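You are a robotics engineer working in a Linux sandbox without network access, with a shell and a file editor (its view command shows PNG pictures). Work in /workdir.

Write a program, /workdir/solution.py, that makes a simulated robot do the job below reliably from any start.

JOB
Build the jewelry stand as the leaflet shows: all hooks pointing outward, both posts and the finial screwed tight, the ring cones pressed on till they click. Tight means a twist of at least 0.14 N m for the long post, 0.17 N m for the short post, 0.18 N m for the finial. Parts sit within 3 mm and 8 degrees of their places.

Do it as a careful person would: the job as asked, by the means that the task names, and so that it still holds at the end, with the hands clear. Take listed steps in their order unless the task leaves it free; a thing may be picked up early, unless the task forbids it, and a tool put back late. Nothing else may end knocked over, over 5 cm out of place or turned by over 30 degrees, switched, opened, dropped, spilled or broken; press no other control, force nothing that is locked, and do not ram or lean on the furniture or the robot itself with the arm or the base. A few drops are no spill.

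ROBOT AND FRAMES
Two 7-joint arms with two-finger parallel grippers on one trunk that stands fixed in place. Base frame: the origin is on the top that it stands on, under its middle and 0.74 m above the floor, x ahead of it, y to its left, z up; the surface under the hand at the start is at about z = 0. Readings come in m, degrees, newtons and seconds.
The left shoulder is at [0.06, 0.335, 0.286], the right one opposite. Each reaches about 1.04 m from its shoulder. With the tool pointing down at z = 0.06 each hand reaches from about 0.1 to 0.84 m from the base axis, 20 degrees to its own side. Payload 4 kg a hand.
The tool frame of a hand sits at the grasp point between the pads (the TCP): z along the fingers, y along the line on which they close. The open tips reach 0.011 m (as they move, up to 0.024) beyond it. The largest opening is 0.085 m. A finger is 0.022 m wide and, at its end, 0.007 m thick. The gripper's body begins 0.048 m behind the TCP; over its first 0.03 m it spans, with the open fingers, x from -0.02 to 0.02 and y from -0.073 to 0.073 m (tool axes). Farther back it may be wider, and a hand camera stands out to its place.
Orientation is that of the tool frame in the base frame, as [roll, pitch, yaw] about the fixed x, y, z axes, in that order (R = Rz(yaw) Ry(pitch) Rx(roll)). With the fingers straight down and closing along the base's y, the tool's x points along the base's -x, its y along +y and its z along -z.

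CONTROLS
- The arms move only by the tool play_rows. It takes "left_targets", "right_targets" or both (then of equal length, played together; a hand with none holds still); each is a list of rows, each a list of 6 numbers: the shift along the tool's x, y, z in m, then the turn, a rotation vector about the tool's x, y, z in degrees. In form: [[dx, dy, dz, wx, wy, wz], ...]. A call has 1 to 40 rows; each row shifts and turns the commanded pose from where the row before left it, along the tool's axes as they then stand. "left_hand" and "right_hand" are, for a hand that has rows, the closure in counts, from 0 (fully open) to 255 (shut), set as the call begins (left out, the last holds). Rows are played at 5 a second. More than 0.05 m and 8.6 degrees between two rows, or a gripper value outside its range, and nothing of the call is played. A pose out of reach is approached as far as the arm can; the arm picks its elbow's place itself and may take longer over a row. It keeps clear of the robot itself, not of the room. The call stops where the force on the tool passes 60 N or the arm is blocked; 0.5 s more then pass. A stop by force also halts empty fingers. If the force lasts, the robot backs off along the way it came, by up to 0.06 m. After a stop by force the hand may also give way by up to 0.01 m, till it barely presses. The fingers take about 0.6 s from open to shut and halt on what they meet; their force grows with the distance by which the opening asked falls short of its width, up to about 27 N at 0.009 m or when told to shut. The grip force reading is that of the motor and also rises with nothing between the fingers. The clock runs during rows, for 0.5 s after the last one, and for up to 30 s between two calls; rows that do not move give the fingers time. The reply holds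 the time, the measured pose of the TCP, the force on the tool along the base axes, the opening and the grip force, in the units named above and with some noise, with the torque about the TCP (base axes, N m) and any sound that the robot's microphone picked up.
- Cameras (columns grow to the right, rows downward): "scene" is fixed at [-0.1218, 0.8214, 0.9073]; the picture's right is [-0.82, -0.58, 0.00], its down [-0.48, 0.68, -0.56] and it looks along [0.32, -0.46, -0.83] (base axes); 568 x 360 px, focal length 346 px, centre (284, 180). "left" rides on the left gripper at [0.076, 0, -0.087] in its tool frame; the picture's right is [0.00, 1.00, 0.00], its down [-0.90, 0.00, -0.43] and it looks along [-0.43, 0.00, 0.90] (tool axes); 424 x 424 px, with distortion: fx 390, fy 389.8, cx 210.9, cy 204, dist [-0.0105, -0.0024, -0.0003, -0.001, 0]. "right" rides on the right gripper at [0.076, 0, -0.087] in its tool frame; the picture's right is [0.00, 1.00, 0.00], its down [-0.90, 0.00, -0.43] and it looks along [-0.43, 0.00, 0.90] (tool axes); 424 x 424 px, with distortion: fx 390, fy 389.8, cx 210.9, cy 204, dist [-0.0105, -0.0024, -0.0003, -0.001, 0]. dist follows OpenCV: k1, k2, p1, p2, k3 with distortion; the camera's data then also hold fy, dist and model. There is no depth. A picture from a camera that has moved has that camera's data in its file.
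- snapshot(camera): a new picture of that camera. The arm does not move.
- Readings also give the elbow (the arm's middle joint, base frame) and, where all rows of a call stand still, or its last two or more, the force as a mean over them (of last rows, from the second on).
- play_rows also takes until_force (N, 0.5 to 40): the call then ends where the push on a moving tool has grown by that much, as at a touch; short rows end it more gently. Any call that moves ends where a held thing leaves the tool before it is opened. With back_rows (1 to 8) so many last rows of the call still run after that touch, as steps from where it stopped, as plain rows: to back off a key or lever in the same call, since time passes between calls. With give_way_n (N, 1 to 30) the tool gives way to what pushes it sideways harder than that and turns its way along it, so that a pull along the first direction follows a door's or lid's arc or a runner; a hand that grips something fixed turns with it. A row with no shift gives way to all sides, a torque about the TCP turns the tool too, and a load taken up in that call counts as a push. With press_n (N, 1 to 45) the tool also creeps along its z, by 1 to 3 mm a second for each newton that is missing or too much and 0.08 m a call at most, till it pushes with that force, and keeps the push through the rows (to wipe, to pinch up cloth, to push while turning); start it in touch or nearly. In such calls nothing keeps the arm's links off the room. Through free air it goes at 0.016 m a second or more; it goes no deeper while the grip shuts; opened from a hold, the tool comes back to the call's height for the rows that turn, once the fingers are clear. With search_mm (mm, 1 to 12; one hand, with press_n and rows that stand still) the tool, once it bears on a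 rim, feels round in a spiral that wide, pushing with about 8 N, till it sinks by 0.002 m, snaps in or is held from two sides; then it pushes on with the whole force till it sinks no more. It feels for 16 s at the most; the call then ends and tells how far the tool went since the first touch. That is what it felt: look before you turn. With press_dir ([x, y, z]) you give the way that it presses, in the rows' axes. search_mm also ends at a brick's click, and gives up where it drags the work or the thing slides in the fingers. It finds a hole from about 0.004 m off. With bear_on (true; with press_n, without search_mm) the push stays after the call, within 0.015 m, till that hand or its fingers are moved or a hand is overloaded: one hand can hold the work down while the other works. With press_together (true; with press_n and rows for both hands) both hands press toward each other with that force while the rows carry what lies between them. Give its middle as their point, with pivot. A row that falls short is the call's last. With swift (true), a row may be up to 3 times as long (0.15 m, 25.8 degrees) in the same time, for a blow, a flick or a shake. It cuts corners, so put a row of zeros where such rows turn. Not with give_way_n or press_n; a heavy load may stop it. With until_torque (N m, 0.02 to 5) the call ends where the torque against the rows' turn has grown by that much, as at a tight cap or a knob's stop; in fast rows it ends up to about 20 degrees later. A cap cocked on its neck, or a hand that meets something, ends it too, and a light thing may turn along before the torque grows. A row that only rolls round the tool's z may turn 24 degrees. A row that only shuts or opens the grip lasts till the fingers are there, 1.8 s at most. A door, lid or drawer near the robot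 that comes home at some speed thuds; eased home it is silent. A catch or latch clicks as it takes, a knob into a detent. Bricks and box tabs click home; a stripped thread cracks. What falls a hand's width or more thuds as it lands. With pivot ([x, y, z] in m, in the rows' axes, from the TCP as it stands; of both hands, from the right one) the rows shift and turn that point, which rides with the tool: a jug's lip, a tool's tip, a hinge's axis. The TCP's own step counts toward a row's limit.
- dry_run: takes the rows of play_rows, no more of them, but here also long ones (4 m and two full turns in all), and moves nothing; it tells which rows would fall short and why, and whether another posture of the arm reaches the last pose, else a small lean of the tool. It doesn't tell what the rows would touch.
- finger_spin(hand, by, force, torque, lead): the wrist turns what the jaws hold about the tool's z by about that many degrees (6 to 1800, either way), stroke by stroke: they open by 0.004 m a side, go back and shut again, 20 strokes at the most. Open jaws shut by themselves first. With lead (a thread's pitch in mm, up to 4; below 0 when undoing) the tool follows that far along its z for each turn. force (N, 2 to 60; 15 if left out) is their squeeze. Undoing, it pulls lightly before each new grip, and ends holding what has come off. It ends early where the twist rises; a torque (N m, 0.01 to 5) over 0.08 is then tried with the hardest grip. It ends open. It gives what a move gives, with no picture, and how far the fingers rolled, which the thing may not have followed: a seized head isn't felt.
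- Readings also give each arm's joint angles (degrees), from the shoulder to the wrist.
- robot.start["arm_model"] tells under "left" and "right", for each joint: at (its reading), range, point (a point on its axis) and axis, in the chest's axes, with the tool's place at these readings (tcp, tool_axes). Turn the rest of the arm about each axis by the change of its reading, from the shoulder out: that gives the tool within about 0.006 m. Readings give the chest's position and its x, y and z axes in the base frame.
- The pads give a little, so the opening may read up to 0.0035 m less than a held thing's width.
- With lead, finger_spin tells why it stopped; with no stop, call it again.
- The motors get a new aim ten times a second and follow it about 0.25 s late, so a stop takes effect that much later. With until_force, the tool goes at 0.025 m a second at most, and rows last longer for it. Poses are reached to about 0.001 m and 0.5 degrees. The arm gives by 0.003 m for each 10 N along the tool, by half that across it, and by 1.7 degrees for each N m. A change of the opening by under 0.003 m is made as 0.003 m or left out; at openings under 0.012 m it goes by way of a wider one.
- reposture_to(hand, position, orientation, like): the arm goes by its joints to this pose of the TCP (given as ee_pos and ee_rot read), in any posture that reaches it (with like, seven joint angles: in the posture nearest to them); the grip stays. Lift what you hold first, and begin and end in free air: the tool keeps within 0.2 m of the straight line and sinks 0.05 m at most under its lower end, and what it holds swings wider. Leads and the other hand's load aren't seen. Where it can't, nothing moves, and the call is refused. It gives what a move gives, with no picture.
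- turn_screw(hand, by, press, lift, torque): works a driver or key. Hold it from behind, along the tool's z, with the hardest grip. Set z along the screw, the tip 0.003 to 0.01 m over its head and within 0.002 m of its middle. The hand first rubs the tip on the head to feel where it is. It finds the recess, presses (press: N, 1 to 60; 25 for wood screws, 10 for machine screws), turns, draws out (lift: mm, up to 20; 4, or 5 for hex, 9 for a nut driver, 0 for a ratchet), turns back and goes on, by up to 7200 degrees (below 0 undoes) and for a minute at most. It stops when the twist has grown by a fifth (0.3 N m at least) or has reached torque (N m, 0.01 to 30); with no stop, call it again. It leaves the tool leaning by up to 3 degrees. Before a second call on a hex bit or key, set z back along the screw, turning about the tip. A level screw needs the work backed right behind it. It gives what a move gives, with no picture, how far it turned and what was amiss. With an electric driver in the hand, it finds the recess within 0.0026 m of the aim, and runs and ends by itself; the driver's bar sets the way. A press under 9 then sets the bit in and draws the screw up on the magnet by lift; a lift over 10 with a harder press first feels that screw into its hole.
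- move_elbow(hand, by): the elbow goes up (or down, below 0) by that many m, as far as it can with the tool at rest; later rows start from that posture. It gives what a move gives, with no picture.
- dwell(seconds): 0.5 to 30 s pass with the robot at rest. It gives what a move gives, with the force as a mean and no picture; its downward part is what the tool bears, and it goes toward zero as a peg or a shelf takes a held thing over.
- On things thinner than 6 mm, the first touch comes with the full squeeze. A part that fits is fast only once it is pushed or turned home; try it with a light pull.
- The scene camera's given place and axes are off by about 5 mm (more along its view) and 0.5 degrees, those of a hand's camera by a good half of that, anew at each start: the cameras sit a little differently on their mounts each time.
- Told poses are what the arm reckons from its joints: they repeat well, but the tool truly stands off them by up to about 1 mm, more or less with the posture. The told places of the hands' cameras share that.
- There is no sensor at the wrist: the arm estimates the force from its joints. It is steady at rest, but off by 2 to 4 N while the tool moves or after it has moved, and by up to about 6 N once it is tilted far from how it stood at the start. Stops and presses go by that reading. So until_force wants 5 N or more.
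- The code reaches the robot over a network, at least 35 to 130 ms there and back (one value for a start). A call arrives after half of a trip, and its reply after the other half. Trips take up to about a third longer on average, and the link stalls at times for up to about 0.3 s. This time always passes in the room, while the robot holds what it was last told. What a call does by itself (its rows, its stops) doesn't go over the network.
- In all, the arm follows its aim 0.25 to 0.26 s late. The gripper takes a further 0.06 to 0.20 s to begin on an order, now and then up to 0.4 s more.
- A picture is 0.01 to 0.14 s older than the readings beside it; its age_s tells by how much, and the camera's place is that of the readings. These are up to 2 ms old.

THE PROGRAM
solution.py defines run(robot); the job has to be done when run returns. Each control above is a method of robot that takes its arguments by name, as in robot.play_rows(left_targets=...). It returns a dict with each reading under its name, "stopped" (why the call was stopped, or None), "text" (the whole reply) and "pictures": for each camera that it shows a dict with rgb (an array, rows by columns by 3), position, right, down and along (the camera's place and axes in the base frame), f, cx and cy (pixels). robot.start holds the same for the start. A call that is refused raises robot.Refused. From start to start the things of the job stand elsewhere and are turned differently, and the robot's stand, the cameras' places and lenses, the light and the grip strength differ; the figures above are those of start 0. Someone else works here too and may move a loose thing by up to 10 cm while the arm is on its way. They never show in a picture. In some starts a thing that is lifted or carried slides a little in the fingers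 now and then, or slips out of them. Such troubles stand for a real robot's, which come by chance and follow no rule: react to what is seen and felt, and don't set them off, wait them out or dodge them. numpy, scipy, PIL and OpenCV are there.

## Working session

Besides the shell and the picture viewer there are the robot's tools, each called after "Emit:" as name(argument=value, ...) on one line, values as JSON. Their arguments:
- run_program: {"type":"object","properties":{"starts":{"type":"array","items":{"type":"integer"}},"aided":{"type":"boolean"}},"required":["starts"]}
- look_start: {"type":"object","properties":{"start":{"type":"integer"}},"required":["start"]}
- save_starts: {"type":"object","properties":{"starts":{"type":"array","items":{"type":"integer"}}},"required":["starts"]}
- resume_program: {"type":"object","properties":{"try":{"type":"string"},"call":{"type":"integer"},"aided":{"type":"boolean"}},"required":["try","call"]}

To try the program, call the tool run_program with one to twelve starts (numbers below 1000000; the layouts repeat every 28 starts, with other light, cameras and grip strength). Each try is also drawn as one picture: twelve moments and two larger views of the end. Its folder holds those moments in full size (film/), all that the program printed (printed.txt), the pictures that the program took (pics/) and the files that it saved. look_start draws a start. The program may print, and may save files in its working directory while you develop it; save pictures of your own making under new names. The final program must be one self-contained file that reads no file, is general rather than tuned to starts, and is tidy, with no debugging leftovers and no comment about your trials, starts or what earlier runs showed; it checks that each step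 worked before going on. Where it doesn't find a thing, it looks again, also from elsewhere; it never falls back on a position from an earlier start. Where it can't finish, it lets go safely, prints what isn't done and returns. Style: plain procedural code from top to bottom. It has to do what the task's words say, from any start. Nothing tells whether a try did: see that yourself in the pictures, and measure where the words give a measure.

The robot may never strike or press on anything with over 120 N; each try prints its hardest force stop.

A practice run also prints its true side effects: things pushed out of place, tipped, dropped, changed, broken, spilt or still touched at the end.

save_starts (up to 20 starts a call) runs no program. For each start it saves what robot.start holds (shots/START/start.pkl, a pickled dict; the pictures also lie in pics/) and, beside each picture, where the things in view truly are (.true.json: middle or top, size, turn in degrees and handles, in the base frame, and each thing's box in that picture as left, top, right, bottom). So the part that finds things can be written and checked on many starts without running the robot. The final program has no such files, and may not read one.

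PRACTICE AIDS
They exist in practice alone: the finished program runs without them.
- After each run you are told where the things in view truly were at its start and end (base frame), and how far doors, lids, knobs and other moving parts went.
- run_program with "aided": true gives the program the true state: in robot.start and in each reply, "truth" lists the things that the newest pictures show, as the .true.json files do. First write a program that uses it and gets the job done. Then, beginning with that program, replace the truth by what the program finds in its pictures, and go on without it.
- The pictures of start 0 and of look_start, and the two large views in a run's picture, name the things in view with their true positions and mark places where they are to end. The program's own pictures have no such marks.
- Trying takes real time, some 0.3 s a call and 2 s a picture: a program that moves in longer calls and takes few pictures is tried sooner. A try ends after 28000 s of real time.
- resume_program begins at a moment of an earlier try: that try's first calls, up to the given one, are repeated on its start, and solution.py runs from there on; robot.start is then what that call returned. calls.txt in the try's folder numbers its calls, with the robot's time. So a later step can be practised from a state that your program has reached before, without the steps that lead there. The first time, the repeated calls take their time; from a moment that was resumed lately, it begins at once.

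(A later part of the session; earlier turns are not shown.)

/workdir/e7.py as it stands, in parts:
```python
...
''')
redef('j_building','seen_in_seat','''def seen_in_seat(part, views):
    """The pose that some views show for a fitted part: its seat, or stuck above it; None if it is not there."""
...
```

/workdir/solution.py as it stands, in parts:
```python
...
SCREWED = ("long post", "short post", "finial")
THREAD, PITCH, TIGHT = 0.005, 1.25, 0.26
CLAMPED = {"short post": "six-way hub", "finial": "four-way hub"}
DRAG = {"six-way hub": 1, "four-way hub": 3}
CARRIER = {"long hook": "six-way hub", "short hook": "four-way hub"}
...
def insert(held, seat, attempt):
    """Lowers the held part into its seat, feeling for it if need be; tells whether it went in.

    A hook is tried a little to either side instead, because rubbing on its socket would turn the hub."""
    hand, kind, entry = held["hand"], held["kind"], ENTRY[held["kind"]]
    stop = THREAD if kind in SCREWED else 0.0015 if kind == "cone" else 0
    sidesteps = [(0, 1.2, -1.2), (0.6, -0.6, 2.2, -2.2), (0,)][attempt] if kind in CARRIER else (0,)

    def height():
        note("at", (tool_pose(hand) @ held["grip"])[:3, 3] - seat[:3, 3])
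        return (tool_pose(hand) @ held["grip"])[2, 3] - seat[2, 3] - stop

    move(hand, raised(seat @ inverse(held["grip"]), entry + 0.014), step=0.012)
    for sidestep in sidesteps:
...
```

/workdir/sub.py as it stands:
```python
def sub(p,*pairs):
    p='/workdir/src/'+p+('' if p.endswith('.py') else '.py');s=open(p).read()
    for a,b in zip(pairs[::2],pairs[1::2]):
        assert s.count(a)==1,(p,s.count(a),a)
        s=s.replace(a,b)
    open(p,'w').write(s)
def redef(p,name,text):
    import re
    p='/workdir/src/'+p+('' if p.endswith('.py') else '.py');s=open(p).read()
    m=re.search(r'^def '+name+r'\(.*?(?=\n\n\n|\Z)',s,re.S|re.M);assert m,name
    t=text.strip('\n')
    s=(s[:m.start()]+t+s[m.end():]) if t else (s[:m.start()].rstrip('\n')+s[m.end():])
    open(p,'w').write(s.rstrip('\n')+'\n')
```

```bash
cd /workdir && cat src/h_grasps.py src/d_room.py
```

```text
# ---------------------------------------------------------------- grasps and plans

GAPE, SKEW_GAPE = 0.010, 0.018
HOVER = 0.06
REGRIP_COST = 600
OPEN_HAND = hand_shape(OPEN)


def grasps_at(tip, back, closing, width, fits, cost=0, gape=GAPE):
    """Both ways to take a part with the finger tips' middle at a point (in mm) and the hand lying back along a direction."""
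    width, back = width / 1000, np.array(back, float)
    tools = [make_pose(np.array(tip) / 1000 + tip_reach(width) * back, np.array([np.cross(y, -back), y, -back]).T)
             for y in (np.array(closing, float), -np.array(closing, float))]
    return [{"tool": tool, "width": width, "fits": fits, "cost": cost, "gape": gape, "shape": hand_shape(width + gape)} for tool in tools]


def sin_cos(degrees):
    return np.sin(np.radians(degrees)), np.cos(np.radians(degrees))


def pad_dip(lean):
    """How far, in mm, a leaning pad's corner lies below the middle of its tip."""
    sin, cos = sin_cos(abs(lean))
    return 5.75 * sin + 5.3 * (1 - cos)


def grasps_from_above(height, width, yaws=(0,), gape=GAPE):
    found = []
    for lean in (0, 15, -15, 30, -30):
        sin, cos = sin_cos(lean)
        for yaw in yaws:
            axes = turn("z", yaw)[:3, :3]
            found += grasps_at(axes @ [6 * sin, 0, height + pad_dip(lean)], axes @ [-sin, 0, cos], axes[:, 1], width, True, 4 * abs(lean), gape)
    return found


def round_grasps(radius, height, tilt=90):
    """Straight from the top for fitting; aslant to stand the part up or to shift it."""
    found = grasps_at((0, 0, max(2.8, height - 2)), (0, 0, 1), (0, 1, 0), 2 * radius, True)
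    for slant in (20, 38, 45, 52, 70, 130, 110, 90):
        sin, cos = sin_cos(slant)
        tip = (min(6, radius - 2.5 - pad_dip(90 - slant) + (tilt - 90) / 10), 0, max(height, pad_dip(slant) + 2.5))
        found += grasps_at(tip, (-sin, 0, cos), (0, 1, 0), 2 * radius, False)
    return found


def end_grasps(kind):
    """Where there is no room beside a lying round part, it is shifted by its two ends."""
    rest, found = RESTS[kind][1], []
    along = 1000 * np.vstack(placed(SHAPE[kind], rest))[:, 0]
    for lean in (0, 20, -20, 35, -35):
        sin, cos = sin_cos(lean)
        tip = ((along.min() + along.max()) / 2, -7 * np.sign(lean), (1.5 if kind == "cone" else 4) + pad_dip(lean))
        found += grasps_at(tip, (0, sin, cos), (1, 0, 0), np.ptp(along), False, 400)
    return [grasp | {"tool": inverse(rest) @ grasp["tool"]} for grasp in found]


def hook_grasps():
    """A lying hook is taken aslant by its block, clear of its rod, so that a quarter turn stands it up in the hand."""
    found = []
    for side in (1, -1):
        for slant in (45, 52, 38, 0, 20, -20, -45):
            sin, cos = sin_cos(slant)
            found += grasps_at((0, side * 2.8 * cos, 9.6 + 2.8 * sin), (0, side * cos, sin), (1, 0, 0), 14, slant > 30, 2 * abs(slant - 45) * (slant > 30))
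        for lean in (0, 25, -25, 45, -45):
            sin, cos = sin_cos(lean)
            found += grasps_at((-2 * sin, side * (pad_dip(lean) - 4), 3.1), (sin, side * cos, 0), (0, 0, 1), 29.8, False, 30 + 4 * max(0, abs(lean) - 25))
    for lean in (0, 20, -20, 45, -45):
        sin, cos = sin_cos(lean)
        found += grasps_at((-2 * sin, 0, 5 + pad_dip(lean)), (sin, 0, cos), (0, 1, 0), 14, True, abs(lean) + 4 * max(0, abs(lean) - 20))
    return found


def mirror_grasps():
    """A mirror that has fallen over is taken aslant across its rim."""
    found = grasps_from_above(54, 8)
    for side in (1, -1):
        for slant in (45, 35, 55):
            sin, cos = sin_cos(slant)
            found += grasps_at((0, side * (pad_dip(slant) - 2.3), 50 - 6 * sin), (0, side * cos, sin), (1, 0, 0), 63.7, True, 300 + 4 * abs(slant - 45))
    return found


GRASPS = {
    "mirror": mirror_grasps(),
    "dish": grasps_from_above(10, 54.6),
    "cone": end_grasps("cone") + round_grasps(12, 0, 101),
    "long post": round_grasps(12.4, 48),
    "short post": end_grasps("short post") + round_grasps(12.4, 20),
    "finial": end_grasps("finial") + round_grasps(13.3, 0),
    "six-way hub": grasps_from_above(14, 26, (0, 30, 60, 90, 120, 150), 0.007),
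    "four-way hub": grasps_from_above(14, 26, (0, 45, 90, 135), 0.007),
    "long hook": hook_grasps(),
    "short hook": hook_grasps(),
}


def alike(kind, pose, step=20):
    """The poses that a part cannot be told from."""
    if kind in ROUND and is_upright(pose):
        return [pose @ turn("z", yaw) for yaw in range(0, 360, step)]
    return [pose]


def skewed(thing, angle):
    """The pose that a lying round part takes when jaws close on it askew."""
    pivot = shift(*apply(thing["pose"], GRASPS[thing["kind"]][-1]["tool"][:3, 3]))
    return pivot @ turn("z", angle) @ inverse(pivot) @ thing["pose"]


def free_spots(thing):
    """Roomy places on the table, near the part or near the slab, where a part can be put down for a new grip."""
    cells, points = grid(0.02, 0), obstacles(without=thing)
    cells = cells[(inside(cells, state["edges"]) > 0.09) & (FEET.query(cells[:, :2])[0] > 0.19)]
    room = cKDTree(points[points[:, 2] < 0.15, :2]).query(cells[:, :2])[0]
    detour = np.linalg.norm(cells - middle_of(thing), axis=1) + np.linalg.norm(cells - state["slab"]["pose"][:3, 3], axis=1)
    merit = np.where(room > (0.075 if "hub" in thing["kind"] or "long" in thing["kind"] else 0.05), np.minimum(room, 0.09) - 0.1 * detour, -9)
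    left, right = [np.abs(np.linalg.norm(cells[:, :2] - SHOULDER[hand][:2], axis=1) - 0.46) < 0.22 for hand in HANDS]
    spots = []
    for zone in [left & right] * 8 + [left & ~right, right & ~left] * 5:
        if merit[zone].max(initial=-9) > -9:
            spots.append(cells[zone][np.argmax(merit[zone])])
            merit[np.linalg.norm(cells - spots[-1], axis=1) < 0.09] = -9
    return spots


def way_stations(thing):
    """The poses in which a part can rest between two grips, in groups of poses that are alike."""
    kind, stations = thing["kind"], []
    for spot in [] if thing["fitted"] else free_spots(thing):
        for rest in RESTS[kind][kind == "mirror":3]:
            yaws = [0] if kind in ROUND and is_upright(rest) else range(0, 2 * PERIOD[kind] if "hub" in kind else 360, 30)
            stations += [alike(kind, shift(*spot) @ turn("z", yaw) @ rest, 30) for yaw in yaws]
    return stations


def reach_costs(hand, grasp, poses):
    """For a grasp on a part at many poses: how awkward it is for the arm, and its postures there and above."""
    tools = poses @ grasp["tool"]
    costs, joints = np.full(len(tools), np.inf), np.zeros((len(tools), 2, 7))
    chosen = np.flatnonzero((tools[:, 2, 2] < -0.42) & (np.abs(tools[:, 2, 1]) < 0.56))
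    chosen = chosen[floor_room(tools[chosen], grasp["shape"]) > 0.002]
    for failed_hand, failed in state["failed"]:
        if failed_hand == hand:
            chosen = chosen[np.abs((tools[chosen] - failed) * [1, 1, 1, 15]).max((1, 2), initial=0) > 0.25]
    if len(chosen):
        down, above = solve_arm(hand, tools[chosen]), solve_arm(hand, raised(tools[chosen], HOVER))
        bend, roll, pitch, spin = np.abs(down[..., 3:]).transpose(2, 0, 1)
        awkward = 0.3 * (roll + spin) + 5 * np.maximum(25 - pitch, 0) + 2 * np.maximum(roll - 90, 0) + 8 * np.maximum(np.abs(bend - 92) - 43, 0)
        awkward += 10 * np.maximum(np.maximum(roll, spin) - 155, 0) + 15 * np.maximum(pitch - 103, 0)
        awkward += 1000 * np.abs(tools[chosen, 2, 1:2])
        awkward = np.where(np.abs(above - down).max(2) < 40, awkward, np.inf)
        costs[chosen] = awkward.min(1)
        joints[chosen] = np.stack([down, above], 2)[np.arange(len(chosen)), awkward.argmin(1)]
    return costs, joints


def room_cost(hand, shape, joints, points):
    """What the lack of room at a grasp costs."""
    room = posture_clearance(hand, joints[0], shape, points)
    if room < state["least room"] or posture_clearance(hand, joints[1], OPEN_HAND, points) < 0.003:
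        return np.inf
    return 20000 * max(0, 0.008 - room)


def cheapest_chain(costs, grasp_costs):
    """From costs by station and hold: the pairs of them that lead from the first station to the last, or None."""
    ahead, onward = [costs[-1] + grasp_costs], []
    for _ in range(3):
        onward.append((costs[1:-1] + ahead[-1]).min(1) + REGRIP_COST)
        ahead.append(np.minimum(ahead[0], (costs[1:-1] + onward[-1][:, None]).min(0, initial=np.inf) + grasp_costs))
    chain, station = [], 0
    for level in (3, 2, 1, 0):
        hold = np.argmin(costs[station] + ahead[level])
        if np.isinf(costs[station, hold] + ahead[level][hold]):
            return None
        if ahead[0][hold] <= ahead[level][hold]:
            return chain + [(station, hold), (len(costs) - 1, hold)]
        chain += [(station, hold), (1 + np.argmin(costs[1:-1, hold] + onward[level - 1]), hold)]
        station = chain[-1][0]


def plan(thing, goals=None):
    """The picks and places, in turn, that bring a part to one of the goal poses (or any free spot) with few grips; or None."""
    kind, points = thing["kind"], {hand: with_other_arm(obstacles(without=thing), hand) for hand in HANDS}
    holds = [(hand, grasp) for hand in HANDS for grasp in GRASPS[kind]]
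    skews = (15, -15, 30, -30) if kind in ROUND and not is_upright(thing["pose"]) else ()
    stations = [alike(kind, thing["pose"]) + [skewed(thing, angle) for angle in skews], *way_stations(thing)]
    stations.append([pose for goal in goals for pose in alike(kind, goal)] if goals else sum(stations[1:], []) or [thing["pose"]])
    poses, firsts = np.concatenate(stations), np.cumsum([0] + [len(station) for station in stations])
    if thing is state["held"]:
        holds.append((thing["hand"], thing["grasp"] | {"tool": inverse(thing["grip"])}))
    costs, joints = [np.stack(table, 1) for table in zip(*[reach_costs(hand, grasp, poses) for hand, grasp in holds])]
    costs[firsts[-2]:, [bool(goals) and not grasp["fits"] for _, grasp in holds]] = np.inf
    costs[1:1 + len(skews)] += 200 + 10 * np.abs(skews).reshape(-1, 1) + [np.inf if grasp["width"] > 0.03 else 0 for _, grasp in holds]
    costs[:firsts[1]] += [80 * (OTHER[hand] not in state["parked"]) for hand, _ in holds]
    checked = np.zeros(costs.shape, bool)
    if thing is state["held"]:
        costs[:firsts[1]], costs[0, -1], checked[0, -1] = np.inf, 0, True
    while chain := cheapest_chain(np.minimum.reduceat(costs, firsts[:-1]), np.array([grasp["cost"] for _, grasp in holds])):
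        steps = [(firsts[station] + np.argmin(costs[firsts[station]:firsts[station + 1], hold]), hold) for station, hold in chain]
        if all(checked[step] for step in steps):
            return [{"hand": holds[hold][0], "grasp": holds[hold][1], "pose": poses[row], "joints": joints[row, hold, 1],
                     "skew": (0, *skews)[row] if row <= len(skews) else 0, "cost": costs[row, hold]} for row, hold in steps]
        for row, hold in steps:
            if not checked[row, hold]:
                hand, grasp = holds[hold]
                shape = hand_shape(grasp["width"] + GAPE + SKEW_GAPE) if 0 < row <= len(skews) else grasp["shape"]
                costs[row, hold] += room_cost(hand, shape, joints[row, hold], points[hand])
                checked[row, hold] = True
    return None


# ---------------------------------------------------------------- the room: table edges, the leaflet and low clutter

def grid(step, *heights):
    return np.stack(np.meshgrid(np.arange(-0.4, 1.1, step), np.arange(-1.2, 1.2, step), heights), -1).reshape(-1, 3)


def balls(points, radius):
    return np.c_[points, np.full(len(points), radius)]


def column(start, end, radius):
    return balls(np.linspace(start, end, 24), radius)


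ROBOT_BODY = np.vstack([balls(skin([lathe((0, 50), (45, 50)), block(-100, 67, -27, 27, 45, 106)], 0.008), 0.004),
                        column((0, 0, 0.1), (-0.25, 0, 0.8), 0.035),
                        *[column(SHOULDER[hand] * [1, 1, 0], SHOULDER[hand], 0.05) for hand in HANDS]])
FEET = cKDTree([(0, 0), SHOULDER["left"][:2], SHOULDER["right"][:2]])
FINE_GRID = grid(0.004, 0.001)


def bare_table(view):
    return tidy((view["table"] > 0.5) & view["free"], 4)


def widen_table(view):
    """Adds what a view shows of the table to its known outline. Past the outline there may be a wall, except behind the robot."""
    shown = back_project(view, np.argwhere(bare_table(view)[::3, ::3])[:, ::-1] * 3.0, 0)[:, :2]
    points = np.vstack([state["table"], shown[np.linalg.norm(shown, axis=1) < 1.5]])
    hull = ConvexHull(points)
    state["table"], state["edges"] = points[hull.vertices], hull.equations
    state["walls"] = hull.equations[hull.equations[:, 0] > -0.6]


def inside(points, edges):
    """How far some points lie inside the nearest of some edges."""
    return -(points[:, :2] @ edges[:, :2].T + edges[:, 2]).max(1)


def map_leaflet(views):
    """Places the leaflet, as an obstacle, on the large patch of the table that is always hidden by something pale."""
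    cells, slab = grid(0.01, 0), state["slab"]["pose"]
    local = np.abs(apply(inverse(slab), cells))
    cells = cells[(inside(cells, state["edges"]) > 0.03) & (local[:, :2] > [0.17, 0.09]).any(1) & (local.max(1) < 0.55)]
    hidden, bare = np.zeros((2, len(cells)), bool)
    for view in views:
        hidden |= pick_pixels(view["free"] & view["pale"], project(view, cells)) > 0
        bare |= pick_pixels(view["free"] & ~cv2.dilate(view["pale"], disc(1)), project(view, cells)) > 0
    cells = cells[hidden & ~bare & (FEET.query(cells[:, :2])[0] > 0.14)]
    crowd = cKDTree(cells).query_ball_point(cells, 0.12, return_length=True)
    if len(cells) == 0 or crowd.max() < 150:
        return
    core = cells[crowd > 0.8 * crowd.max()].mean(0)
    cells, options = cells[np.linalg.norm(cells - core, axis=1) < 0.28], []
    for yaw in heading(core - slab[:3, 3]) + np.arange(-50, 50):
        local = apply(turn("z", -yaw), cells)
        front = np.percentile(local[:, 0], 1.5)
        foot = local[local[:, 0] < front + 0.03, 1]
        options.append((len(foot), turn("z", yaw) @ shift(front, np.median(foot))))
    pose = max(options, key=lambda option: option[0])[1]
    pose = fit([(view, "marble", LEAFLET, view["free"]) for view in views], pose, (10, 10, 0.1, 0.1, 0.1, 3), reaches=(16, 10, 5))[0]
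    state["leaflet"] = apply(pose, skin(LEAFLET, 0.012))


def map_clutter(view):
    """Notes where a view shows something low on the table that is not a known part, such as a rack."""
    known = silhouette(view, [solid for thing in state["things"] for solid in placed(SHAPE[thing["kind"]], thing["pose"])])
    coloured = (sum(view[colour] for colour in ("wood", "metal", "pink", "teal")) > 0.5) & ~cv2.dilate(known, disc(5))
    stray = tidy(coloured, 2) | tidy(view["wood"] > 0.5, 3)
    near = np.flatnonzero(np.abs(FINE_GRID[:, :2] - view["eye"][:2, 3]).max(1) < 0.45)
    near = near[inside(FINE_GRID[near], state["edges"]) > 0.02]
    low, high = project(view, FINE_GRID[near]), project(view, FINE_GRID[near] + [0, 0, 0.013])
    usable = view["free"] & ~view["pale"] & (stray | ~known)
    shown = (pick_pixels(usable, low) > 0) & (pick_pixels(usable, high) > 0)
    state["clutter"][near[shown]] = (pick_pixels(stray, low) & pick_pixels(stray, high))[shown]


def obstacles(without=None):
    """Everything to keep clear of but the arms, as points with a radius."""
    clutter = FINE_GRID[state["clutter"]]
    groups = [balls(state["leaflet"], 0.006), balls(clutter + [0, 0, 0.008], 0.002), balls(clutter + [0, 0, 0.016], 0.002)]
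    groups += [balls(apply(thing["pose"], SKIN[thing["kind"]]), 0.0005) for thing in state["things"]
               if thing is not without and thing is not state["held"]]
    return np.vstack([ROBOT_BODY, *groups])


def with_other_arm(points, hand, joints=None):
    """Adds the other arm to some obstacles: in a given posture, or else parked."""
    other = OTHER[hand]
    elbow, wrist, tool = arm_chain(other, state["rest"][other] if joints is None else joints)
    return np.vstack([points, column(SHOULDER[other], elbow, 0.055), column(elbow, wrist, 0.055), column(wrist, tool[:3, 3], 0.1)])


def hand_shape(width, load=()):
    """The hand at an opening, with the solids that it holds: corners, boxes and the margins that they need."""
    solids = pads(width) + finger_links(width) + HAND_BODY + list(load)
    margins = np.array([0.0] * 2 + [0.001] * 4 + [0.004] * len(HAND_BODY) + [0.0] * len(load))
    low, high = np.array([solid.min(0) for solid in solids]), np.array([solid.max(0) for solid in solids])
    return {"corners": np.vstack(solids), "corner margins": np.repeat(margins, [len(solid) for solid in solids]),
            "middles": (low + high) / 2, "halves": (high - low) / 2, "margins": margins}


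def floor_room(tools, shape):
    """The room that a hand has above the table, counted five times over as the table's height is well known."""
    heights = tools[..., 2, :3] @ shape["corners"].T + tools[..., 2, 3:]
    return 5 * (heights - shape["corner margins"] - 0.001).min(-1)


def clearance(tool, shape, points, links=()):
    """The room in metres, up to 0.03, that a hand and some points on its arm have at a pose."""
    corners = apply(tool, shape["corners"])
    room = min(0.03, floor_room(tool, shape), inside(corners, state["walls"]).min())
    high = points[points[:, 2] > 0.1]
    for link in links:
        room = min(room, (np.linalg.norm(high[:, :3] - link, axis=1) - high[:, 3]).min() - 0.05, inside(link[None], state["walls"])[0] - 0.05)
    points = points[points[:, 2] + points[:, 3] > corners[:, 2].min() - 0.03]
    points = points[np.abs(points[:, 0] - tool[0, 3]) < 0.45]
    local = (points[:, :3] - tool[:3, 3]) @ tool[:3, :3]
    near = (np.abs(local[:, 0]) < 0.13 + points[:, 3]) & (np.abs(local[:, 1]) < 0.11 + points[:, 3]) & (local[:, 2] < 0.15)
    local, radii = local[near].T.copy(), points[near, 3]
    for middle, half, margin in zip(shape["middles"], shape["halves"], shape["margins"]):
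        beyond = np.maximum(np.abs(local - middle[:, None]) - half[:, None], 0)
        room = min(room, (np.sqrt((beyond * beyond).sum(0)) - radii).min(initial=1) - margin)
    return room


def posture_clearance(hand, joints, shape, points):
    elbow, wrist, tool = arm_chain(hand, joints)
    return clearance(tool, shape, points, (elbow, (elbow + wrist) / 2, (elbow + 3 * wrist) / 4))
```

```bash
cd /workdir && cat src/b_shapes.py src/g_survey.py; cat sm.sh lg.sh b.sh build.sh
```

```text
# ---------------------------------------------------------------- shapes, as lists of convex solids given in millimetres

def block(x0, x1, y0, y1, z0, z1):
    return np.array([[x, y, z] for x in (x0, x1) for y in (y0, y1) for z in (z0, z1)]) / 1000


def lathe(*profile, at=(0, 0), sides=20):
    """A round solid from pairs of height and radius."""
    angles = np.arange(sides) * 2 * np.pi / sides
    return np.array([[at[0] + r * np.cos(a), at[1] + r * np.sin(a), z] for z, r in profile for a in angles]) / 1000


def wire(start, end, radius):
    run, rise = end[0] - start[0], end[1] - start[1]
    along = shift(start[0] / 1000, 0, start[1] / 1000) @ turn("y", heading([rise, run]))
    return apply(along, lathe((0, radius), (np.hypot(run, rise), radius), sides=8))


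def hook(bend):
    body = np.vstack([block(-7, 7, -6, 6, 1, 17), block(-6, 6, -7, 7, 1, 17), block(-6, 6, -6, 6, 0, 18)])
    knob = lathe((19.2, 0.9), (20.6, 2.05), (23.6, 2.05), (25, 0.9), at=(bend + 6.8, 0), sides=8)
    path = [(7, 9.65), (bend - 2.4, 6.3), (bend + 1.3, 8.6), (bend + 6.8, 22.1)]
    return [body, block(-3.3, 3.3, -3.3, 3.3, -11.7, 0), *[wire(start, end, 1.25) for start, end in zip(path, path[1:])], knob]


HOOK_BLOCK = block(-6.7, 6.7, -6.7, 6.7, 0.3, 17.7)


def hub(ways):
    arm = [block(12, 33, -2.8, 2.8, 2.5, 8.7), block(32.65, 47.35, -7.35, 7.35, 0, 13)]
    return [lathe((0, 13), (26, 13))] + [apply(turn("z", 360 * i / ways), solid) for i in range(ways) for solid in arm]


def post(length):
    return [lathe((0, 12.5), (length, 12.5)), lathe((length, 3.88), (length + 38, 3.88))]


def mirror():
    rim = [np.vstack([apply(turn("y", a), block(29.5, 32, -4, 4, 0, 0)) for a in (angle, angle + 15)]) + [0, 0, 0.05]
           for angle in range(0, 360, 15)]
    return rim + [block(-17, 17, -3, 3, 14, 20)]


SLAB_TOP = 0.018
PEGS = [(125, 0), (90, 40), (90, -40)]
RING, SLOT = (-108, -28), (-100, 46)
SHAPE = {
    "slab": [block(-150, 150, -70, 70, 0, 17.5)],
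    "mirror": mirror(),
    "dish": [lathe((0, 21.6), (8, 24.4), (26, 27.3), sides=32)],
    "cone": [lathe((0, 12), (15.5, 12), (54, 3.8), (57.6, 2.5))],
    "long post": post(70),
    "short post": post(40),
    "finial": [lathe((0, 13.3), (16, 13.3)), lathe((16, 9.9), (19.8, 6)), lathe((19.8, 6), (25.8, 9.9), (30.2, 8.3), (38.3, 1.7))],
    "six-way hub": hub(6),
    "four-way hub": hub(4),
    "long hook": hook(50),
    "short hook": hook(30),
}
FITTINGS = [lathe((18, 3.7), (30, 3.7)), lathe((18, 27), (24, 27), at=RING, sides=32),
            block(SLOT[0] - 20.5, SLOT[0] + 20.5, SLOT[1] - 7, SLOT[1] + 7, 18, 32),
            *[lathe((18, 2.75), (25, 2.75), at=peg, sides=12) for peg in PEGS]]
LEAFLET = [np.array([[x, y, z] for x, z in ((0, 0), (152, 260), (162, 260), (192, 0)) for y in (-216, 216)]) / 1000]
COUNT = dict.fromkeys(SHAPE, 1) | {"cone": 3, "long hook": 6, "short hook": 4}
COLOUR = dict.fromkeys(SHAPE, "metal") | {"slab": "marble", "dish": "teal", "cone": "pink"}
MIDDLE = {kind: SHAPE[kind][0].mean(0) for kind in SHAPE} | {"mirror": np.array([0, 0, 0.05])}
HOOKS = ("long hook", "short hook")
ROUND = ("dish", "cone", "long post", "short post", "finial")
PERIOD = dict.fromkeys(SHAPE, 360) | {"slab": 180, "mirror": 180, "six-way hub": 60, "four-way hub": 90}
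LEAST_AREA = dict.fromkeys(SHAPE, 250) | {"slab": 15000, "dish": 700, "six-way hub": 1000, "four-way hub": 800, "long hook": 130, "short hook": 130}


def resting(kind, attitude=np.eye(4)):
    """The pose in which a part with this attitude lies on the table, with its main body over the origin."""
    solids = [apply(attitude, solid) for solid in SHAPE[kind]]
    middle = apply(attitude, MIDDLE[kind])
    return shift(-middle[0], -middle[1], -np.vstack(solids)[:, 2].min()) @ attitude


RESTS = {kind: [resting(kind)] for kind in SHAPE}
for name, tilt in (("cone", 101), ("long post", 90), ("short post", 90), ("finial", 90)):
    RESTS[name].append(resting(name, turn("y", tilt)))
for name, tilt, upside_down in (("long hook", 20, 173.6), ("short hook", 32, 170.7)):
    RESTS[name] = [resting(name, attitude) for attitude in (turn("x", 90), turn("x", -90), turn("y", tilt), turn("y", upside_down))]
RESTS["mirror"] = [np.eye(4), resting("mirror", turn("x", 90))]


def placed(solids, pose):
    return [apply(pose, solid) for solid in solids]


def skin(solids, spacing):
    """Points all over the surface of some solids."""
    points = []
    for solid in solids:
        for a, b, c in solid[ConvexHull(solid, qhull_options="QJ").simplices]:
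            steps = np.linspace(0, 1, int(max(np.linalg.norm([b - a, c - a, c - b], axis=1)) / spacing) + 2)
            u, v = np.meshgrid(steps, steps)
            inside = u + v < 1.0001
            points.append(a + np.outer(u[inside], b - a) + np.outer(v[inside], c - a))
    points = np.vstack(points)
    return points[np.unique(np.round(points / spacing), axis=0, return_index=True)[1]]


SKIN = {kind: skin(SHAPE[kind], 0.003) for kind in SHAPE if kind != "slab"}
SKIN["slab"] = np.vstack([skin(SHAPE["slab"], 0.008), skin(FITTINGS, 0.004)])


def tip_reach(width):
    """How far the finger tips reach beyond the TCP at an opening."""
    return np.sqrt(0.0575 ** 2 - (width / 2 - 0.0056) ** 2) - 0.0337


def pads(width):
    half, tip = 500 * width + 0.1, 1000 * tip_reach(width)
    edge = [(5.75 + 5.3 * np.cos(a), tip - 5.3 + 5.3 * np.sin(a)) for a in np.radians([0, 22, 45, 68, 90])] + [(11.05, tip - 37)]
    return [np.array([[sx * x, sy * y, z] for x, z in edge for sx in (1, -1) for y in (half, half + 6.45)]) / 1000 for sy in (1, -1)]


def finger_links(width):
    half, tip = 500 * width, 1000 * tip_reach(width)
    return [solid * [1, side, 1] for side in (1, -1)
            for solid in (block(-8, 8, half + 5, half + 13, tip - 40, tip - 7), block(-14, 14, half + 2, half + 29, tip - 70, tip - 38))]


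HAND_BODY = [block(-20, 20, -74, 74, -105, -48), block(-38, 38, -38, 38, -140, -85), block(20, 100, -18, 18, -125, -86),
             block(-57, -20, -25, 25, -128, -86), block(-46, 81, -46, 46, -178, -136), block(-46, 46, -46, 46, -350, -178)]


# ---------------------------------------------------------------- surveying the table

def begin(robot):
    state.update({"robot": robot, "reading": robot.start, "table tint": {}, "mount": {}, "mount error": {}, "lens": {},
                  "things": [], "eyes": [], "examined": [], "slab": None, "held": None, "parked": set(), "least room": 0.001, "failed": [], "hints": [], "heard": "", "last": None, "stand lost": False, "sweeps": 0,
                  "leaflet": np.zeros((0, 3)), "rest": {hand: np.array([np.sign(SHOULDER[hand][1]) * 60, 0, 0, 70, 0, 100, 0]) for hand in HANDS},
                  "clutter": np.zeros(len(FINE_GRID), bool), "table": np.array([SHOULDER[hand][:2] for hand in HANDS])})
    views = [make_view("scene", robot.start["pictures"]["scene"])]
    for hand in HANDS:
        state["mount"][hand] = inverse(tool_pose(hand)) @ told_eye(robot.start["pictures"][hand])
        views.append(make_view(hand, robot.start["pictures"][hand], opening(hand)))
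        state["lens"][hand] = views[-1]["lens"]
    for view in views:
        widen_table(view)
    return views


def expected_view(hand, tool):
    return {"eye": tool @ state["mount"][hand], "lens": state["lens"][hand]}


def well_shown(view, points):
    pixels = project(view, points) - view["lens"][:2, 2]
    return (np.abs(pixels).max(1) < 165) & ((pixels[:, 1] < 50) | (np.abs(pixels[:, 0]) < 100))


def lookouts(attempt):
    """High postures all round a shoulder, from which the camera sees the table near it and far from it."""
    return [np.array([swing + 5 * attempt, lean + 6 * attempt, 0, bend - 6 * attempt, 0, 180 - lean - bend - tilt, 0])
            for swing in range(-135, 136, 15) for lean, bend, tilt in ((-28, 108, 12), (-22, 108, 36), (5, 78, 36))]


def sweep_table(earlier, attempt):
    """Takes pictures from above until they cover the table within reach; what was hidden gets a second picture."""
    cells, views = grid(0.02, 0), []
    reach = cKDTree([SHOULDER[hand][:2] for hand in HANDS]).query(cells[:, :2])[0]
    cells = cells[(reach < 0.8) & (FEET.query(cells[:, :2])[0] > 0.06)]
    need = np.ones(len(cells))
    for hand in HANDS:
        use(hand)
        open_jaws(hand)
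        options, shape = lookouts(attempt), hand_shape(OPEN)
        while True:
            wanted = need * (inside(cells, state["edges"]) > 0.03) * (cells[:, 1] > -0.03 if hand == "left" else 1)
            points = with_other_arm(obstacles(), hand)
            gains = [wanted[well_shown(expected_view(hand, arm_chain(hand, joints)[2]), cells)].sum()
                     * (posture_clearance(hand, joints, shape, points) > 0.02) for joints in options]
            if max(gains) < 30:
                break
            best = options.pop(np.argmax([gain / (150 + effort(hand, joints)) for gain, joints in zip(gains, options)]))
            try:
                travel(hand, best)
            except Trouble:
                continue
            views.append(look(hand))
            widen_table(views[-1])
            hidden = (pick_pixels(views[-1]["pale"], project(views[-1], cells)) > 0) & (need == 1)
            need = np.where(well_shown(views[-1], cells), 0.5 * hidden, need)
        if hand not in state["mount error"]:
            calibrate(hand, earlier + views)
    return views


def look_at(spot, distance, hands=HANDS, row=-0.05):
    """Takes a picture of a spot from a side that has not been used lately. The row tells where in the picture it shall lie."""
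    hands, options = [state["held"]["hand"]] if state["held"] else hands, []
    for hand in hands:
        aim = apply(state["mount"][hand], [0, row * distance, distance])
        for yaw in range(0, 360, 20):
            for lean in (0, 12, -12, 24, -30):
                tool = shift(*spot) @ turn("z", yaw) @ turn("y", 180 + lean) @ shift(*-aim)
                eye = apply(tool, state["mount"][hand][:3, 3])
                stale = sum(np.linalg.norm(eye - earlier) < 0.4 * distance for earlier in state["eyes"][-6:])
                options += [(effort(hand, joints) + 4 * abs(lean - 40 * max(row, 0)) + 300 * stale, hand, joints, eye) for joints in postures(hand, tool)]
    points = {hand: with_other_arm(obstacles(), hand) for hand in hands}
    for _, hand, joints, eye in sorted(options, key=lambda option: option[0]):
        high = points[hand][points[hand][:, 2] > spot[2] + 0.06]
        blocked = (cKDTree(np.linspace(spot, eye, 20)).query(high[:, :3])[0] < high[:, 3] + 0.015).any()
        if not blocked and posture_clearance(hand, joints, OPEN_HAND, points[hand]) > 0.02:
            use(hand)
            travel(hand, joints)
            if not state["held"]:
                open_jaws(hand)
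            state["eyes"].append(eye)
            return look(hand)
    raise Trouble("there is no place to look from")


def examine(kind, spot):
    """Looks from two sides for a part that may lie askew or on something."""
    others = [thing for thing in state["things"] if thing["fitted"] or np.linalg.norm(middle_of(thing) - spot) > 0.025]
    seen = [(view, usable_pixels(view, others)) for view in [look_at(spot, 0.28) for _ in range(2)]]
    around = placed([lathe((0, 75), (40, 75))], shift(*spot[:2]))
    near, far = [(view[COLOUR[kind]] * silhouette(view, around) - 0.3).astype(np.float32) * free for view, free in seen]
    attitudes = [turn("y", pitch) @ turn("x", roll) for pitch in (0, 30, -30, 65, -65) for roll in range(0, 360, 45)]
    if kind in ROUND:
        attitudes = [turn("y", pitch) for pitch in range(0, 181, 15)]
    rests, view, fits = RESTS[kind] + [resting(kind, attitude) for attitude in attitudes], seen[0][0], []
    for _, pose in best_overlays(view, near, project(view, spot[None])[0], [(kind, rest) for rest in rests], 0, 0.6)[:16]:
        ray = view["eye"][:3, 3] - apply(pose, MIDDLE[kind])
        lifted = [shift(*ray * height / ray[2]) @ pose for height in np.arange(-0.008, 0.04, 0.004)]
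        pose = max(lifted, key=lambda option: (far * silhouette(seen[1][0], placed(SHAPE[kind], option))).sum())
        fits.append(fit_loose(kind, pose, (4, 4, 4, 10, 10, 10), *seen))
    pose, match, _ = max(fits, key=lambda result: result[1] * (result[2] > 0.5), default=(None, 0, 0))
    note("EXAMINED", kind, match, pose if pose is None else pose[:3, 2:].ravel())
    if match > 0.6 and right_metal(view, kind, silhouette(view, placed(SHAPE[kind], pose))):
        found = {"kind": kind, "pose": pose, "fitted": False, "match": match, "trust": CERTAIN}
        state["things"] = [thing for thing in state["things"] if thing["fitted"] or not same_place(thing, found)] + [found]


def calibrate(hand, views):
    """Finds out how a camera truly sits, from the outline of its own fingers against bare table."""
    cells = grid(0.02, 0)
    bare = sum(pick_pixels(bare_table(view), project(view, cells)) for view in views) > 0
    reach = np.linalg.norm(cells[:, :2] - SHOULDER[hand][:2], axis=1)
    room = cKDTree(cells[~bare]).query(cells)[0] - np.maximum(reach - 0.55, 0)
    for _ in range(3):
        spot = cells[np.argmax(room)]
        room[np.linalg.norm(cells - spot, axis=1) < 0.1] = -1
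        sights, view = [], look_at(spot, 0.42, [hand], row=0.3)
        for width in (0.05, 0.015, None):
            view["eye"] = state["mount"][hand]
            background = cv2.dilate(bare_table(view), disc(40))
            sights.append((view, "finger", pads(view["width"]), background & ~silhouette(view, finger_links(view["width"]))))
            if width:
                set_jaws(hand, width)
                view = look(hand)
        set_jaws(hand, OPEN)
        tool, match, _ = fit(sights, np.eye(4), (4, 4, 4, 0.2, 0.2, 0.2), state["mount"][hand], (20, 14, 8, 4, 3, 2))
        if match > 0.8:
            break
    state["mount error"][hand] = inverse(state["mount"][hand]) @ inverse(tool) @ state["mount"][hand]
    return match


def survey(views):
    """Finds the slab, the leaflet and the parts."""
    for attempt in range(3):
        views += sweep_table(views, attempt)
        for view in views:
            aim_view(view)
        pose = find_slab(views)
        if pose is not None:
            break
    else:
        raise Trouble("the slab is nowhere to be seen")
    state["slab"] = {"kind": "slab", "pose": pose, "fitted": True}
    state["things"].append(state["slab"])
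    map_leaflet(views)
    for view in views:
        aim_view(view)
        update_things(view)
    check_doubtful_things()


def check_doubtful_things():
    """Takes a second look at parts that were poorly seen or of which there seem to be too many."""
    for _ in range(8):
        surplus = [kind for kind in SHAPE if known(kind) > COUNT[kind]]
        doubtful = [thing for thing in loose() if thing.get("looks", 0) < 2 and (thing["trust"] < 0.6 or thing["kind"] in surplus)]
        if not doubtful:
            break
        thing = min(doubtful, key=lambda other: other["trust"])
        thing["looks"] = thing.get("looks", 0) + 1
        trust = thing["trust"]
        update_things(look_at(middle_of(thing), 0.36))
        if thing["trust"] == trust and thing["kind"] in surplus and trust < 0.6:
            forget(thing)
#!/bin/bash
# sm.sh RUN : summary of troubles
for d in runs/$1_*; do echo "== $d"; grep -E "TROUBLE|GAVE|TURN|HUBS|SHOVE|SLAB|NO SNAP|TWIST 0(\.1|\.2[0-5]| |$)|Error|FOUND \{'" $d/log.txt | sed 's/TROUBLE //; s/np.float64//g; s/\([0-9]\.[0-9]\)[0-9]\{3,\}/\1/g; s/^ *\([0-9]*\)\.[0-9]/\1/; s/the //g' | cut -c1-90 | awk '{k=$2 $3 $4 $5 $6 $7; if(k!=p)printf "%s | ",$0; p=k}' | cut -c1-${W:-900}; echo; done
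#!/bin/bash
# lg.sh RUN t0 t1 [all]
awk -v a=$2 -v b=$3 '$1+0>=a && $1+0<=b' runs/$1/log.txt | if [ -z "$4" ]; then grep -vE "^ *[0-9.]+   #[0-9]+ (play|repo)|CHECKPOINT seat| at \[| gripped | stand | hub [0-9]"; else cat; fi | cut -c1-${W:-190}
#!/bin/bash
# b.sh test-file 'python lines appended'
cd /workdir; ./build.sh src/DEV.py src/T_$1.py; shift; for l in "$@"; do echo "$l" >> solution.py; done
#!/bin/bash
# build.sh [extra files...] -> solution.py
cd /workdir && cat src/[a-z]_*.py "$@" > solution.py && python -m py_compile solution.py && wc -l solution.py
```

```bash
cd /workdir && grep -n "finial" runs/024_start3/log.txt | head -20; 
```

```text
1071: 1587.8 CHECKPOINT finial 645
1102: 1612.0 CHECKPOINT finial 658
1113: 1614.8 CHECKPOINT finial 660
1114: 1614.8 PLAN finial [('r', [26], 0, 96, [0.24, -0.07]), ('r', [26], 0, 2, [0.61, -0.26]), ('r', [16], 0, 4, [0.61, -0.26]), ('r', [16], 0, 2, [0.38, -0.2]), ('l', [11], 0, 0, [0.38, -0.2]), ('l', [11], 0, 55, [0.36, 0.07])]
1120: 1626.3 spot finial 0.9159 1.0 [ 0.2394 -0.0708  0.0134]
1126: 1634.1 CHECKPOINT finial 669
1132: 1645.8 grip finial 0.9636 [-0.0003 -0.     -0.0002]
1137: 1653.8 CHECKPOINT finial 678
1138: 1653.8 PLAN finial [('r', [16], 0, 4, [0.61, -0.26]), ('r', [16], 0, 1, [0.48, -0.3]), ('r', [10], 0, 1, [0.48, -0.3]), ('r', [10], 0, 57, [0.36, 0.07])]
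1143: 1661.6 spot finial 0.8674 1.0 [ 0.6099 -0.2541  0.0135]
1149: 1670.2 CHECKPOINT finial 686
1153: 1679.2 grip finial 0.8667 [-0.0004 -0.0001 -0.0005]
1158: 1687.6 CHECKPOINT finial 693
1159: 1687.6 PLAN finial [('r', [10], 0, 1, [0.48, -0.3]), ('r', [10], 0, 57, [0.36, 0.07])]
1164: 1693.9 spot finial 0.941 1.0 [ 0.4799 -0.2996  0.0002]
1170: 1701.5 CHECKPOINT finial 701
1176: 1704.6 grip finial 0.8485 [-0.0005 -0.     -0.0003]
1194: 1735.5 grip finial 0.8878 [ 0.0001 -0.     -0.0001]
1209: 1759.9 grip finial 0.87 [-0.0001  0.     -0.0001]
1223: 1780.0 TROUBLE the finial does not go into its seat
```

```bash
cd /workdir && ./lg.sh 024_start3 1700 1782 all | cut -c1-230
```

```text
 1701.5   #701 play_r r  [0.4802, -0.2997, 0.0868] F [-0.8, 0.5, -1.6] w 0.0264  
 1701.5 CHECKPOINT finial 701
 1704.6   #702 repost r  [0.357, 0.0681, 0.2663] F [0.2, -0.1, -0.2] w 0.0264 1.0 
 1704.6   #703 picture 135 right
 1704.6 hub 0.6891 0.8153 [0.0001 0.0007 0.    ] -0.3255
 1704.6 stand 0.8093 0.6951 [0.0001 0.0004 0.0001] -0.0955
 1704.6 hub 0.6829 0.8156 [-0.0001 -0.0004  0.0001] 0.0887
 1704.6 grip finial 0.8485 [-0.0005 -0.     -0.0003]
 1704.6 CHECKPOINT seat 703
 1706.6   #704 play_r r  [0.3578, 0.0676, 0.2316] F [-1.2, -0.2, -0.7] w 0.0264  
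 1708.0   #705 play_r r {'uforce': 8} [0.3576, 0.0688, 0.2219] F [-1.7, 0.3, -0.5] w 0.0264  
 1710.5   #706 play_r r {'uforce': 7} [0.3574, 0.0693, 0.2187] F [-1.3, -0.3, 0.3] w 0.0264  ['stopped in row 9 (right hand): FORCE; ']
 1710.5 at [-0.0001  0.0007  0.0129]
 1710.5 at [-0.0001  0.0007  0.0129]
 1727.7   #707 play_r r {'press_n': 8, 'search_mm': 3} [0.3555, 0.0686, 0.2143] F [-1.9, -3.2, 7.5] w 0.0264  ['the right tool went since the first touch: [-0.0019, -0.0006, -0.0046]']
 1727.7 at [-0.0019 -0.0001  0.0085]
 1727.7 at [-0.0019 -0.0001  0.0085]
 1733.7   #708 play_r r {'press_n': 8, 'search_mm': 3} [0.3556, 0.068, 0.2141] F [-0.9, 0.1, -0.2] w 0.0264  ['the right tool went since the first touch: [-0.0001, -0.0006, 0.0]', 'stopped i
 1733.7 at [-0.0018 -0.0004  0.0083]
 1733.7 at [-0.0018 -0.0004  0.0083]
 1735.5   #709 play_r r  [0.3574, 0.0691, 0.2658] F [-1.6, 0.1, -1.1] w 0.0264  
 1735.5   #710 picture 136 right
 1735.5 hub 0.681 0.8018 [-0.0002 -0.001   0.0001] -0.018
 1735.5 stand 0.8308 0.6773 [-0.0005 -0.0006 -0.0001] -0.1183
 1735.5 hub 0.6746 0.8008 [0.0005 0.0005 0.    ] 0.1326
 1735.5 grip finial 0.8878 [ 0.0001 -0.     -0.0001]
 1735.5 CHECKPOINT seat 710
 1737.4   #711 play_r r  [0.3573, 0.0673, 0.2317] F [-1.6, 0.2, -0.9] w 0.0264  
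 1738.8   #712 play_r r {'uforce': 8} [0.3563, 0.0678, 0.2215] F [-1.2, 0.6, -0.7] w 0.0264  
 1741.0   #713 play_r r {'uforce': 7} [0.358, 0.0679, 0.2189] F [-1.8, -0.2, 0.5] w 0.0264  ['stopped in row 8 (right hand): FORCE; ']
 1741.0 at [ 0.0008 -0.0001  0.0131]
 1741.0 at [ 0.0008 -0.0001  0.0131]
 1758.3   #714 play_r r {'press_n': 8, 'search_mm': 5} [0.353, 0.0713, 0.2187] F [-3.4, -4.4, 7.6] w 0.0264  ['the right tool went since the first touch: [-0.0051, 0.0035, -0.0002]']
 1758.3 at [-0.004   0.0032  0.0129]
 1758.3 at [-0.004   0.0032  0.0129]
 1759.9   #715 play_r r  [0.357, 0.0681, 0.2616] F [-2.0, -0.5, -1.4] w 0.0264  
 1759.9   #716 picture 137 right
 1759.9 hub 0.7143 0.798 [-0.0001  0.0001  0.0001] 0.1835
 1759.9 stand 0.8081 0.6812 [-0.     -0.      0.0001] 0.0903
 1759.9 hub 0.7027 0.7978 [0.0001 0.0001 0.0001] -0.2873
 1759.9 grip finial 0.87 [-0.0001  0.     -0.0001]
 1759.9 CHECKPOINT seat 716
 1761.8   #717 play_r r  [0.3565, 0.0681, 0.2299] F [-0.2, -0.9, -1.3] w 0.0264  
 1763.1   #718 play_r r {'uforce': 8} [0.3584, 0.0683, 0.2229] F [-0.6, -1.3, -0.3] w 0.0264  
 1765.5   #719 play_r r {'uforce': 7} [0.3569, 0.0684, 0.2181] F [-1.2, -1.9, 0.1] w 0.0264  ['stopped in row 9 (right hand): FORCE; ']
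 1765.5 at [-0.0003  0.0002  0.0124]
 1765.5 at [-0.0003  0.0002  0.0124]
 1771.9   #720 play_r r {'press_n': 8, 'search_mm': 7} [0.3555, 0.0681, 0.214] F [-1.9, -2.6, 0.8] w 0.0264  ['the right tool went since the first touch: [-0.0013, -0.0002, -0.0041]', 'stopp
 1771.9 at [-0.0017 -0.0002  0.0083]
 1771.9 at [-0.0017 -0.0002  0.0083]
 1778.2   #721 play_r r {'press_n': 8, 'search_mm': 7} [0.3557, 0.0677, 0.2141] F [-1.2, 0.3, -0.8] w 0.0264  ['the right tool went since the first touch: [-0.0002, -0.0006, 0.0]', 'stopped 
 1778.2 at [-0.0013 -0.0002  0.0084]
 1778.2 at [-0.0013 -0.0002  0.0084]
 1780.0   #722 play_r r  [0.3566, 0.0679, 0.2661] F [-1.2, -0.9, -1.9] w 0.0269  
 1780.0 TROUBLE the finial does not go into its seat
 1780.0 CHECKPOINT finial 722
 1781.4   #723 repost r  [0.4144, 0.0429, 0.2357] F [-0.7, -0.2, -1.2] w 0.0269 1.0 
```

```bash
cd /workdir && for d in runs/024_* runs/023_start0 runs/023_start1; do echo == $d; awk '/grip (finial|short post|long post)/{k=$3" "$4} /CHECKPOINT seat/{on=(k!="")} /grip (cone|mirror|dish|six|four|long hook|short hook)/{k=""} on&&/ at \[/{printf "%s %s | ", k, $0} on&&/finger/{on=0; print ""}' $d/log.txt | sed 's/  */ /g' | cut -c1-330; done
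```

```text
== runs/024_start2
== runs/024_start22
long post 507.7 at [0.0001 0.0007 0.005 ] | long post 507.7 at [0.0001 0.0007 0.005 ] | 
short post 1221.0 at [-0.001 0.0001 0.005 ] | short post 1221.0 at [-0.001 0.0001 0.005 ] | 
finial 0.7526 1668.1 at [-0.0008 -0.0002 0.0077] | finial 0.7526 1668.1 at [-0.0008 -0.0002 0.0077] | finial 0.7526 1685.3 at [-0.0007 -0.0005 0.0073] | finial 0.7526 1685.3 at [-0.0007 -0.0005 0.0073] | 
== runs/024_start3
long post 491.9 at [ 0.0006 -0.0001 0.0119] | long post 491.9 at [ 0.0006 -0.0001 0.0119] | long post 496.7 at [-0.0011 -0.0004 0.0048] | long post 496.7 at [-0.0011 -0.0004 0.0048] | 
short post 1150.5 at [0.0002 0. 0.0119] | short post 1150.5 at [0.0002 0. 0.0119] | short post 1155.6 at [-0.0018 -0.0005 0.005 ] | short post 1155.6 at [-0.0018 -0.0005 0.005 ] | 
finial 0.8485 1710.5 at [-0.0001 0.0007 0.0129] | finial 0.8485 1710.5 at [-0.0001 0.0007 0.0129] | finial 0.8485 1727.7 at [-0.0019 -0.0001 0.0085] | finial 0.8485 1727.7 at [-0.0019 -0.0001 0.0085] | finial 0.8485 1733.7 at [-0.0018 -0.0004 0.0083] | finial 0.8485 1733.7 at [-0.0018 -0.0004 0.0083] | finial 0.8878 1741.0 at [ 
finial 0.8247 1972.0 at [0.0003 0.0009 0.0124] | finial 0.8247 1972.0 at [0.0003 0.0009 0.0124] | finial 0.8247 1979.2 at [-0.0012 0.0003 0.0074] | finial 0.8247 1979.2 at [-0.0012 0.0003 0.0074] | 
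== runs/024_start4
== runs/024_start7
long post 421.6 at [-0.0002 0.0009 0.0126] | long post 421.6 at [-0.0002 0.0009 0.0126] | long post 425.5 at [ 0.0002 -0.001 0.0055] | long post 425.5 at [ 0.0002 -0.001 0.0055] | 
short post 1069.0 at [-0.0004 0.0002 0.0128] | short post 1069.0 at [-0.0004 0.0002 0.0128] | short post 1076.1 at [-0.0001 -0.0019 0.0056] | short post 1076.1 at [-0.0001 -0.0019 0.0056] | 
finial 0.7938 1532.5 at [-0.0005 0.0003 0.0123] | finial 0.7938 1532.5 at [-0.0005 0.0003 0.0123] | finial 0.7938 1545.0 at [-0.0003 -0.0018 0.0073] | finial 0.7938 1545.0 at [-0.0003 -0.0018 0.0073] | 
== runs/024_start9
long post 440.0 at [ 0.0007 -0.0001 0.0049] | long post 440.0 at [ 0.0007 -0.0001 0.0049] | 
short post 1055.4 at [-0.0003 0.0003 0.0101] | short post 1055.4 at [-0.0003 0.0003 0.0101] | short post 1071.4 at [-0.0008 -0.0002 0.004 ] | short post 1071.4 at [-0.0008 -0.0002 0.004 ] | 
finial 0.8302 1760.8 at [-0.0002 0.0007 0.0075] | finial 0.8302 1760.8 at [-0.0002 0.0007 0.0075] | 
== runs/023_start0
long post 458.2 at [0.0004 0.0003 0.0118] | long post 458.2 at [0.0004 0.0003 0.0118] | long post 464.2 at [ 0.0003 -0.0027 0.0049] | long post 464.2 at [ 0.0003 -0.0027 0.0049] | 
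short post 1100.4 at [-0.0007 0.0002 0.0055] | short post 1100.4 at [-0.0007 0.0002 0.0055] | 
finial 0.8352 1655.0 at [-0.0004 -0.0001 0.0082] | finial 0.8352 1655.0 at [-0.0004 -0.0001 0.0082] | finial 0.8352 1662.8 at [0.0001 0.0008 0.0066] | finial 0.8352 1662.8 at [0.0001 0.0008 0.0066] | 
== runs/023_start1
long post 384.0 at [ 0. -0.0014 0.0053] | long post 384.0 at [ 0. -0.0014 0.0053] | 
short post 979.6 at [ 0.0005 -0.0006 0.0052] | short post 979.6 at [ 0.0005 -0.0006 0.0052] | 
finial 0.8333 1455.6 at [-0.0003 -0.0001 0.0079] | finial 0.8333 1455.6 at [-0.0003 -0.0001 0.0079] | finial 0.8333 1461.3 at [-0.0004 -0.0004 0.0075] | finial 0.8333 1461.3 at [-0.0004 -0.0004 0.0075] | finial 0.8333 1478.5 at [-0. 0. 0.007] | finial 0.8333 1478.5 at [-0. 0. 0.007] | 
```

```bash
cd /workdir && python - <<'E'
from sub import *
sub('j_building','THREAD, PITCH, TIGHT = 0.005, 1.25, 0.26','STANDS_PROUD = {"long post": 0.005, "short post": 0.005, "finial": 0.0075, "cone": 0.0015}\nPITCH, TIGHT = 1.25, 0.26')
sub('j_building','stop = THREAD if kind in SCREWED else 0.0015 if kind == "cone" else 0','stop = STANDS_PROUD.get(kind, 0)')
sub('j_building','"four-way hub": 3}','"four-way hub": 2.5}')
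E
grep -n THREAD src/*.py; ./b.sh a && python -c "
import solution" ; rm -f log.txt
```

```text
2035 solution.py
```

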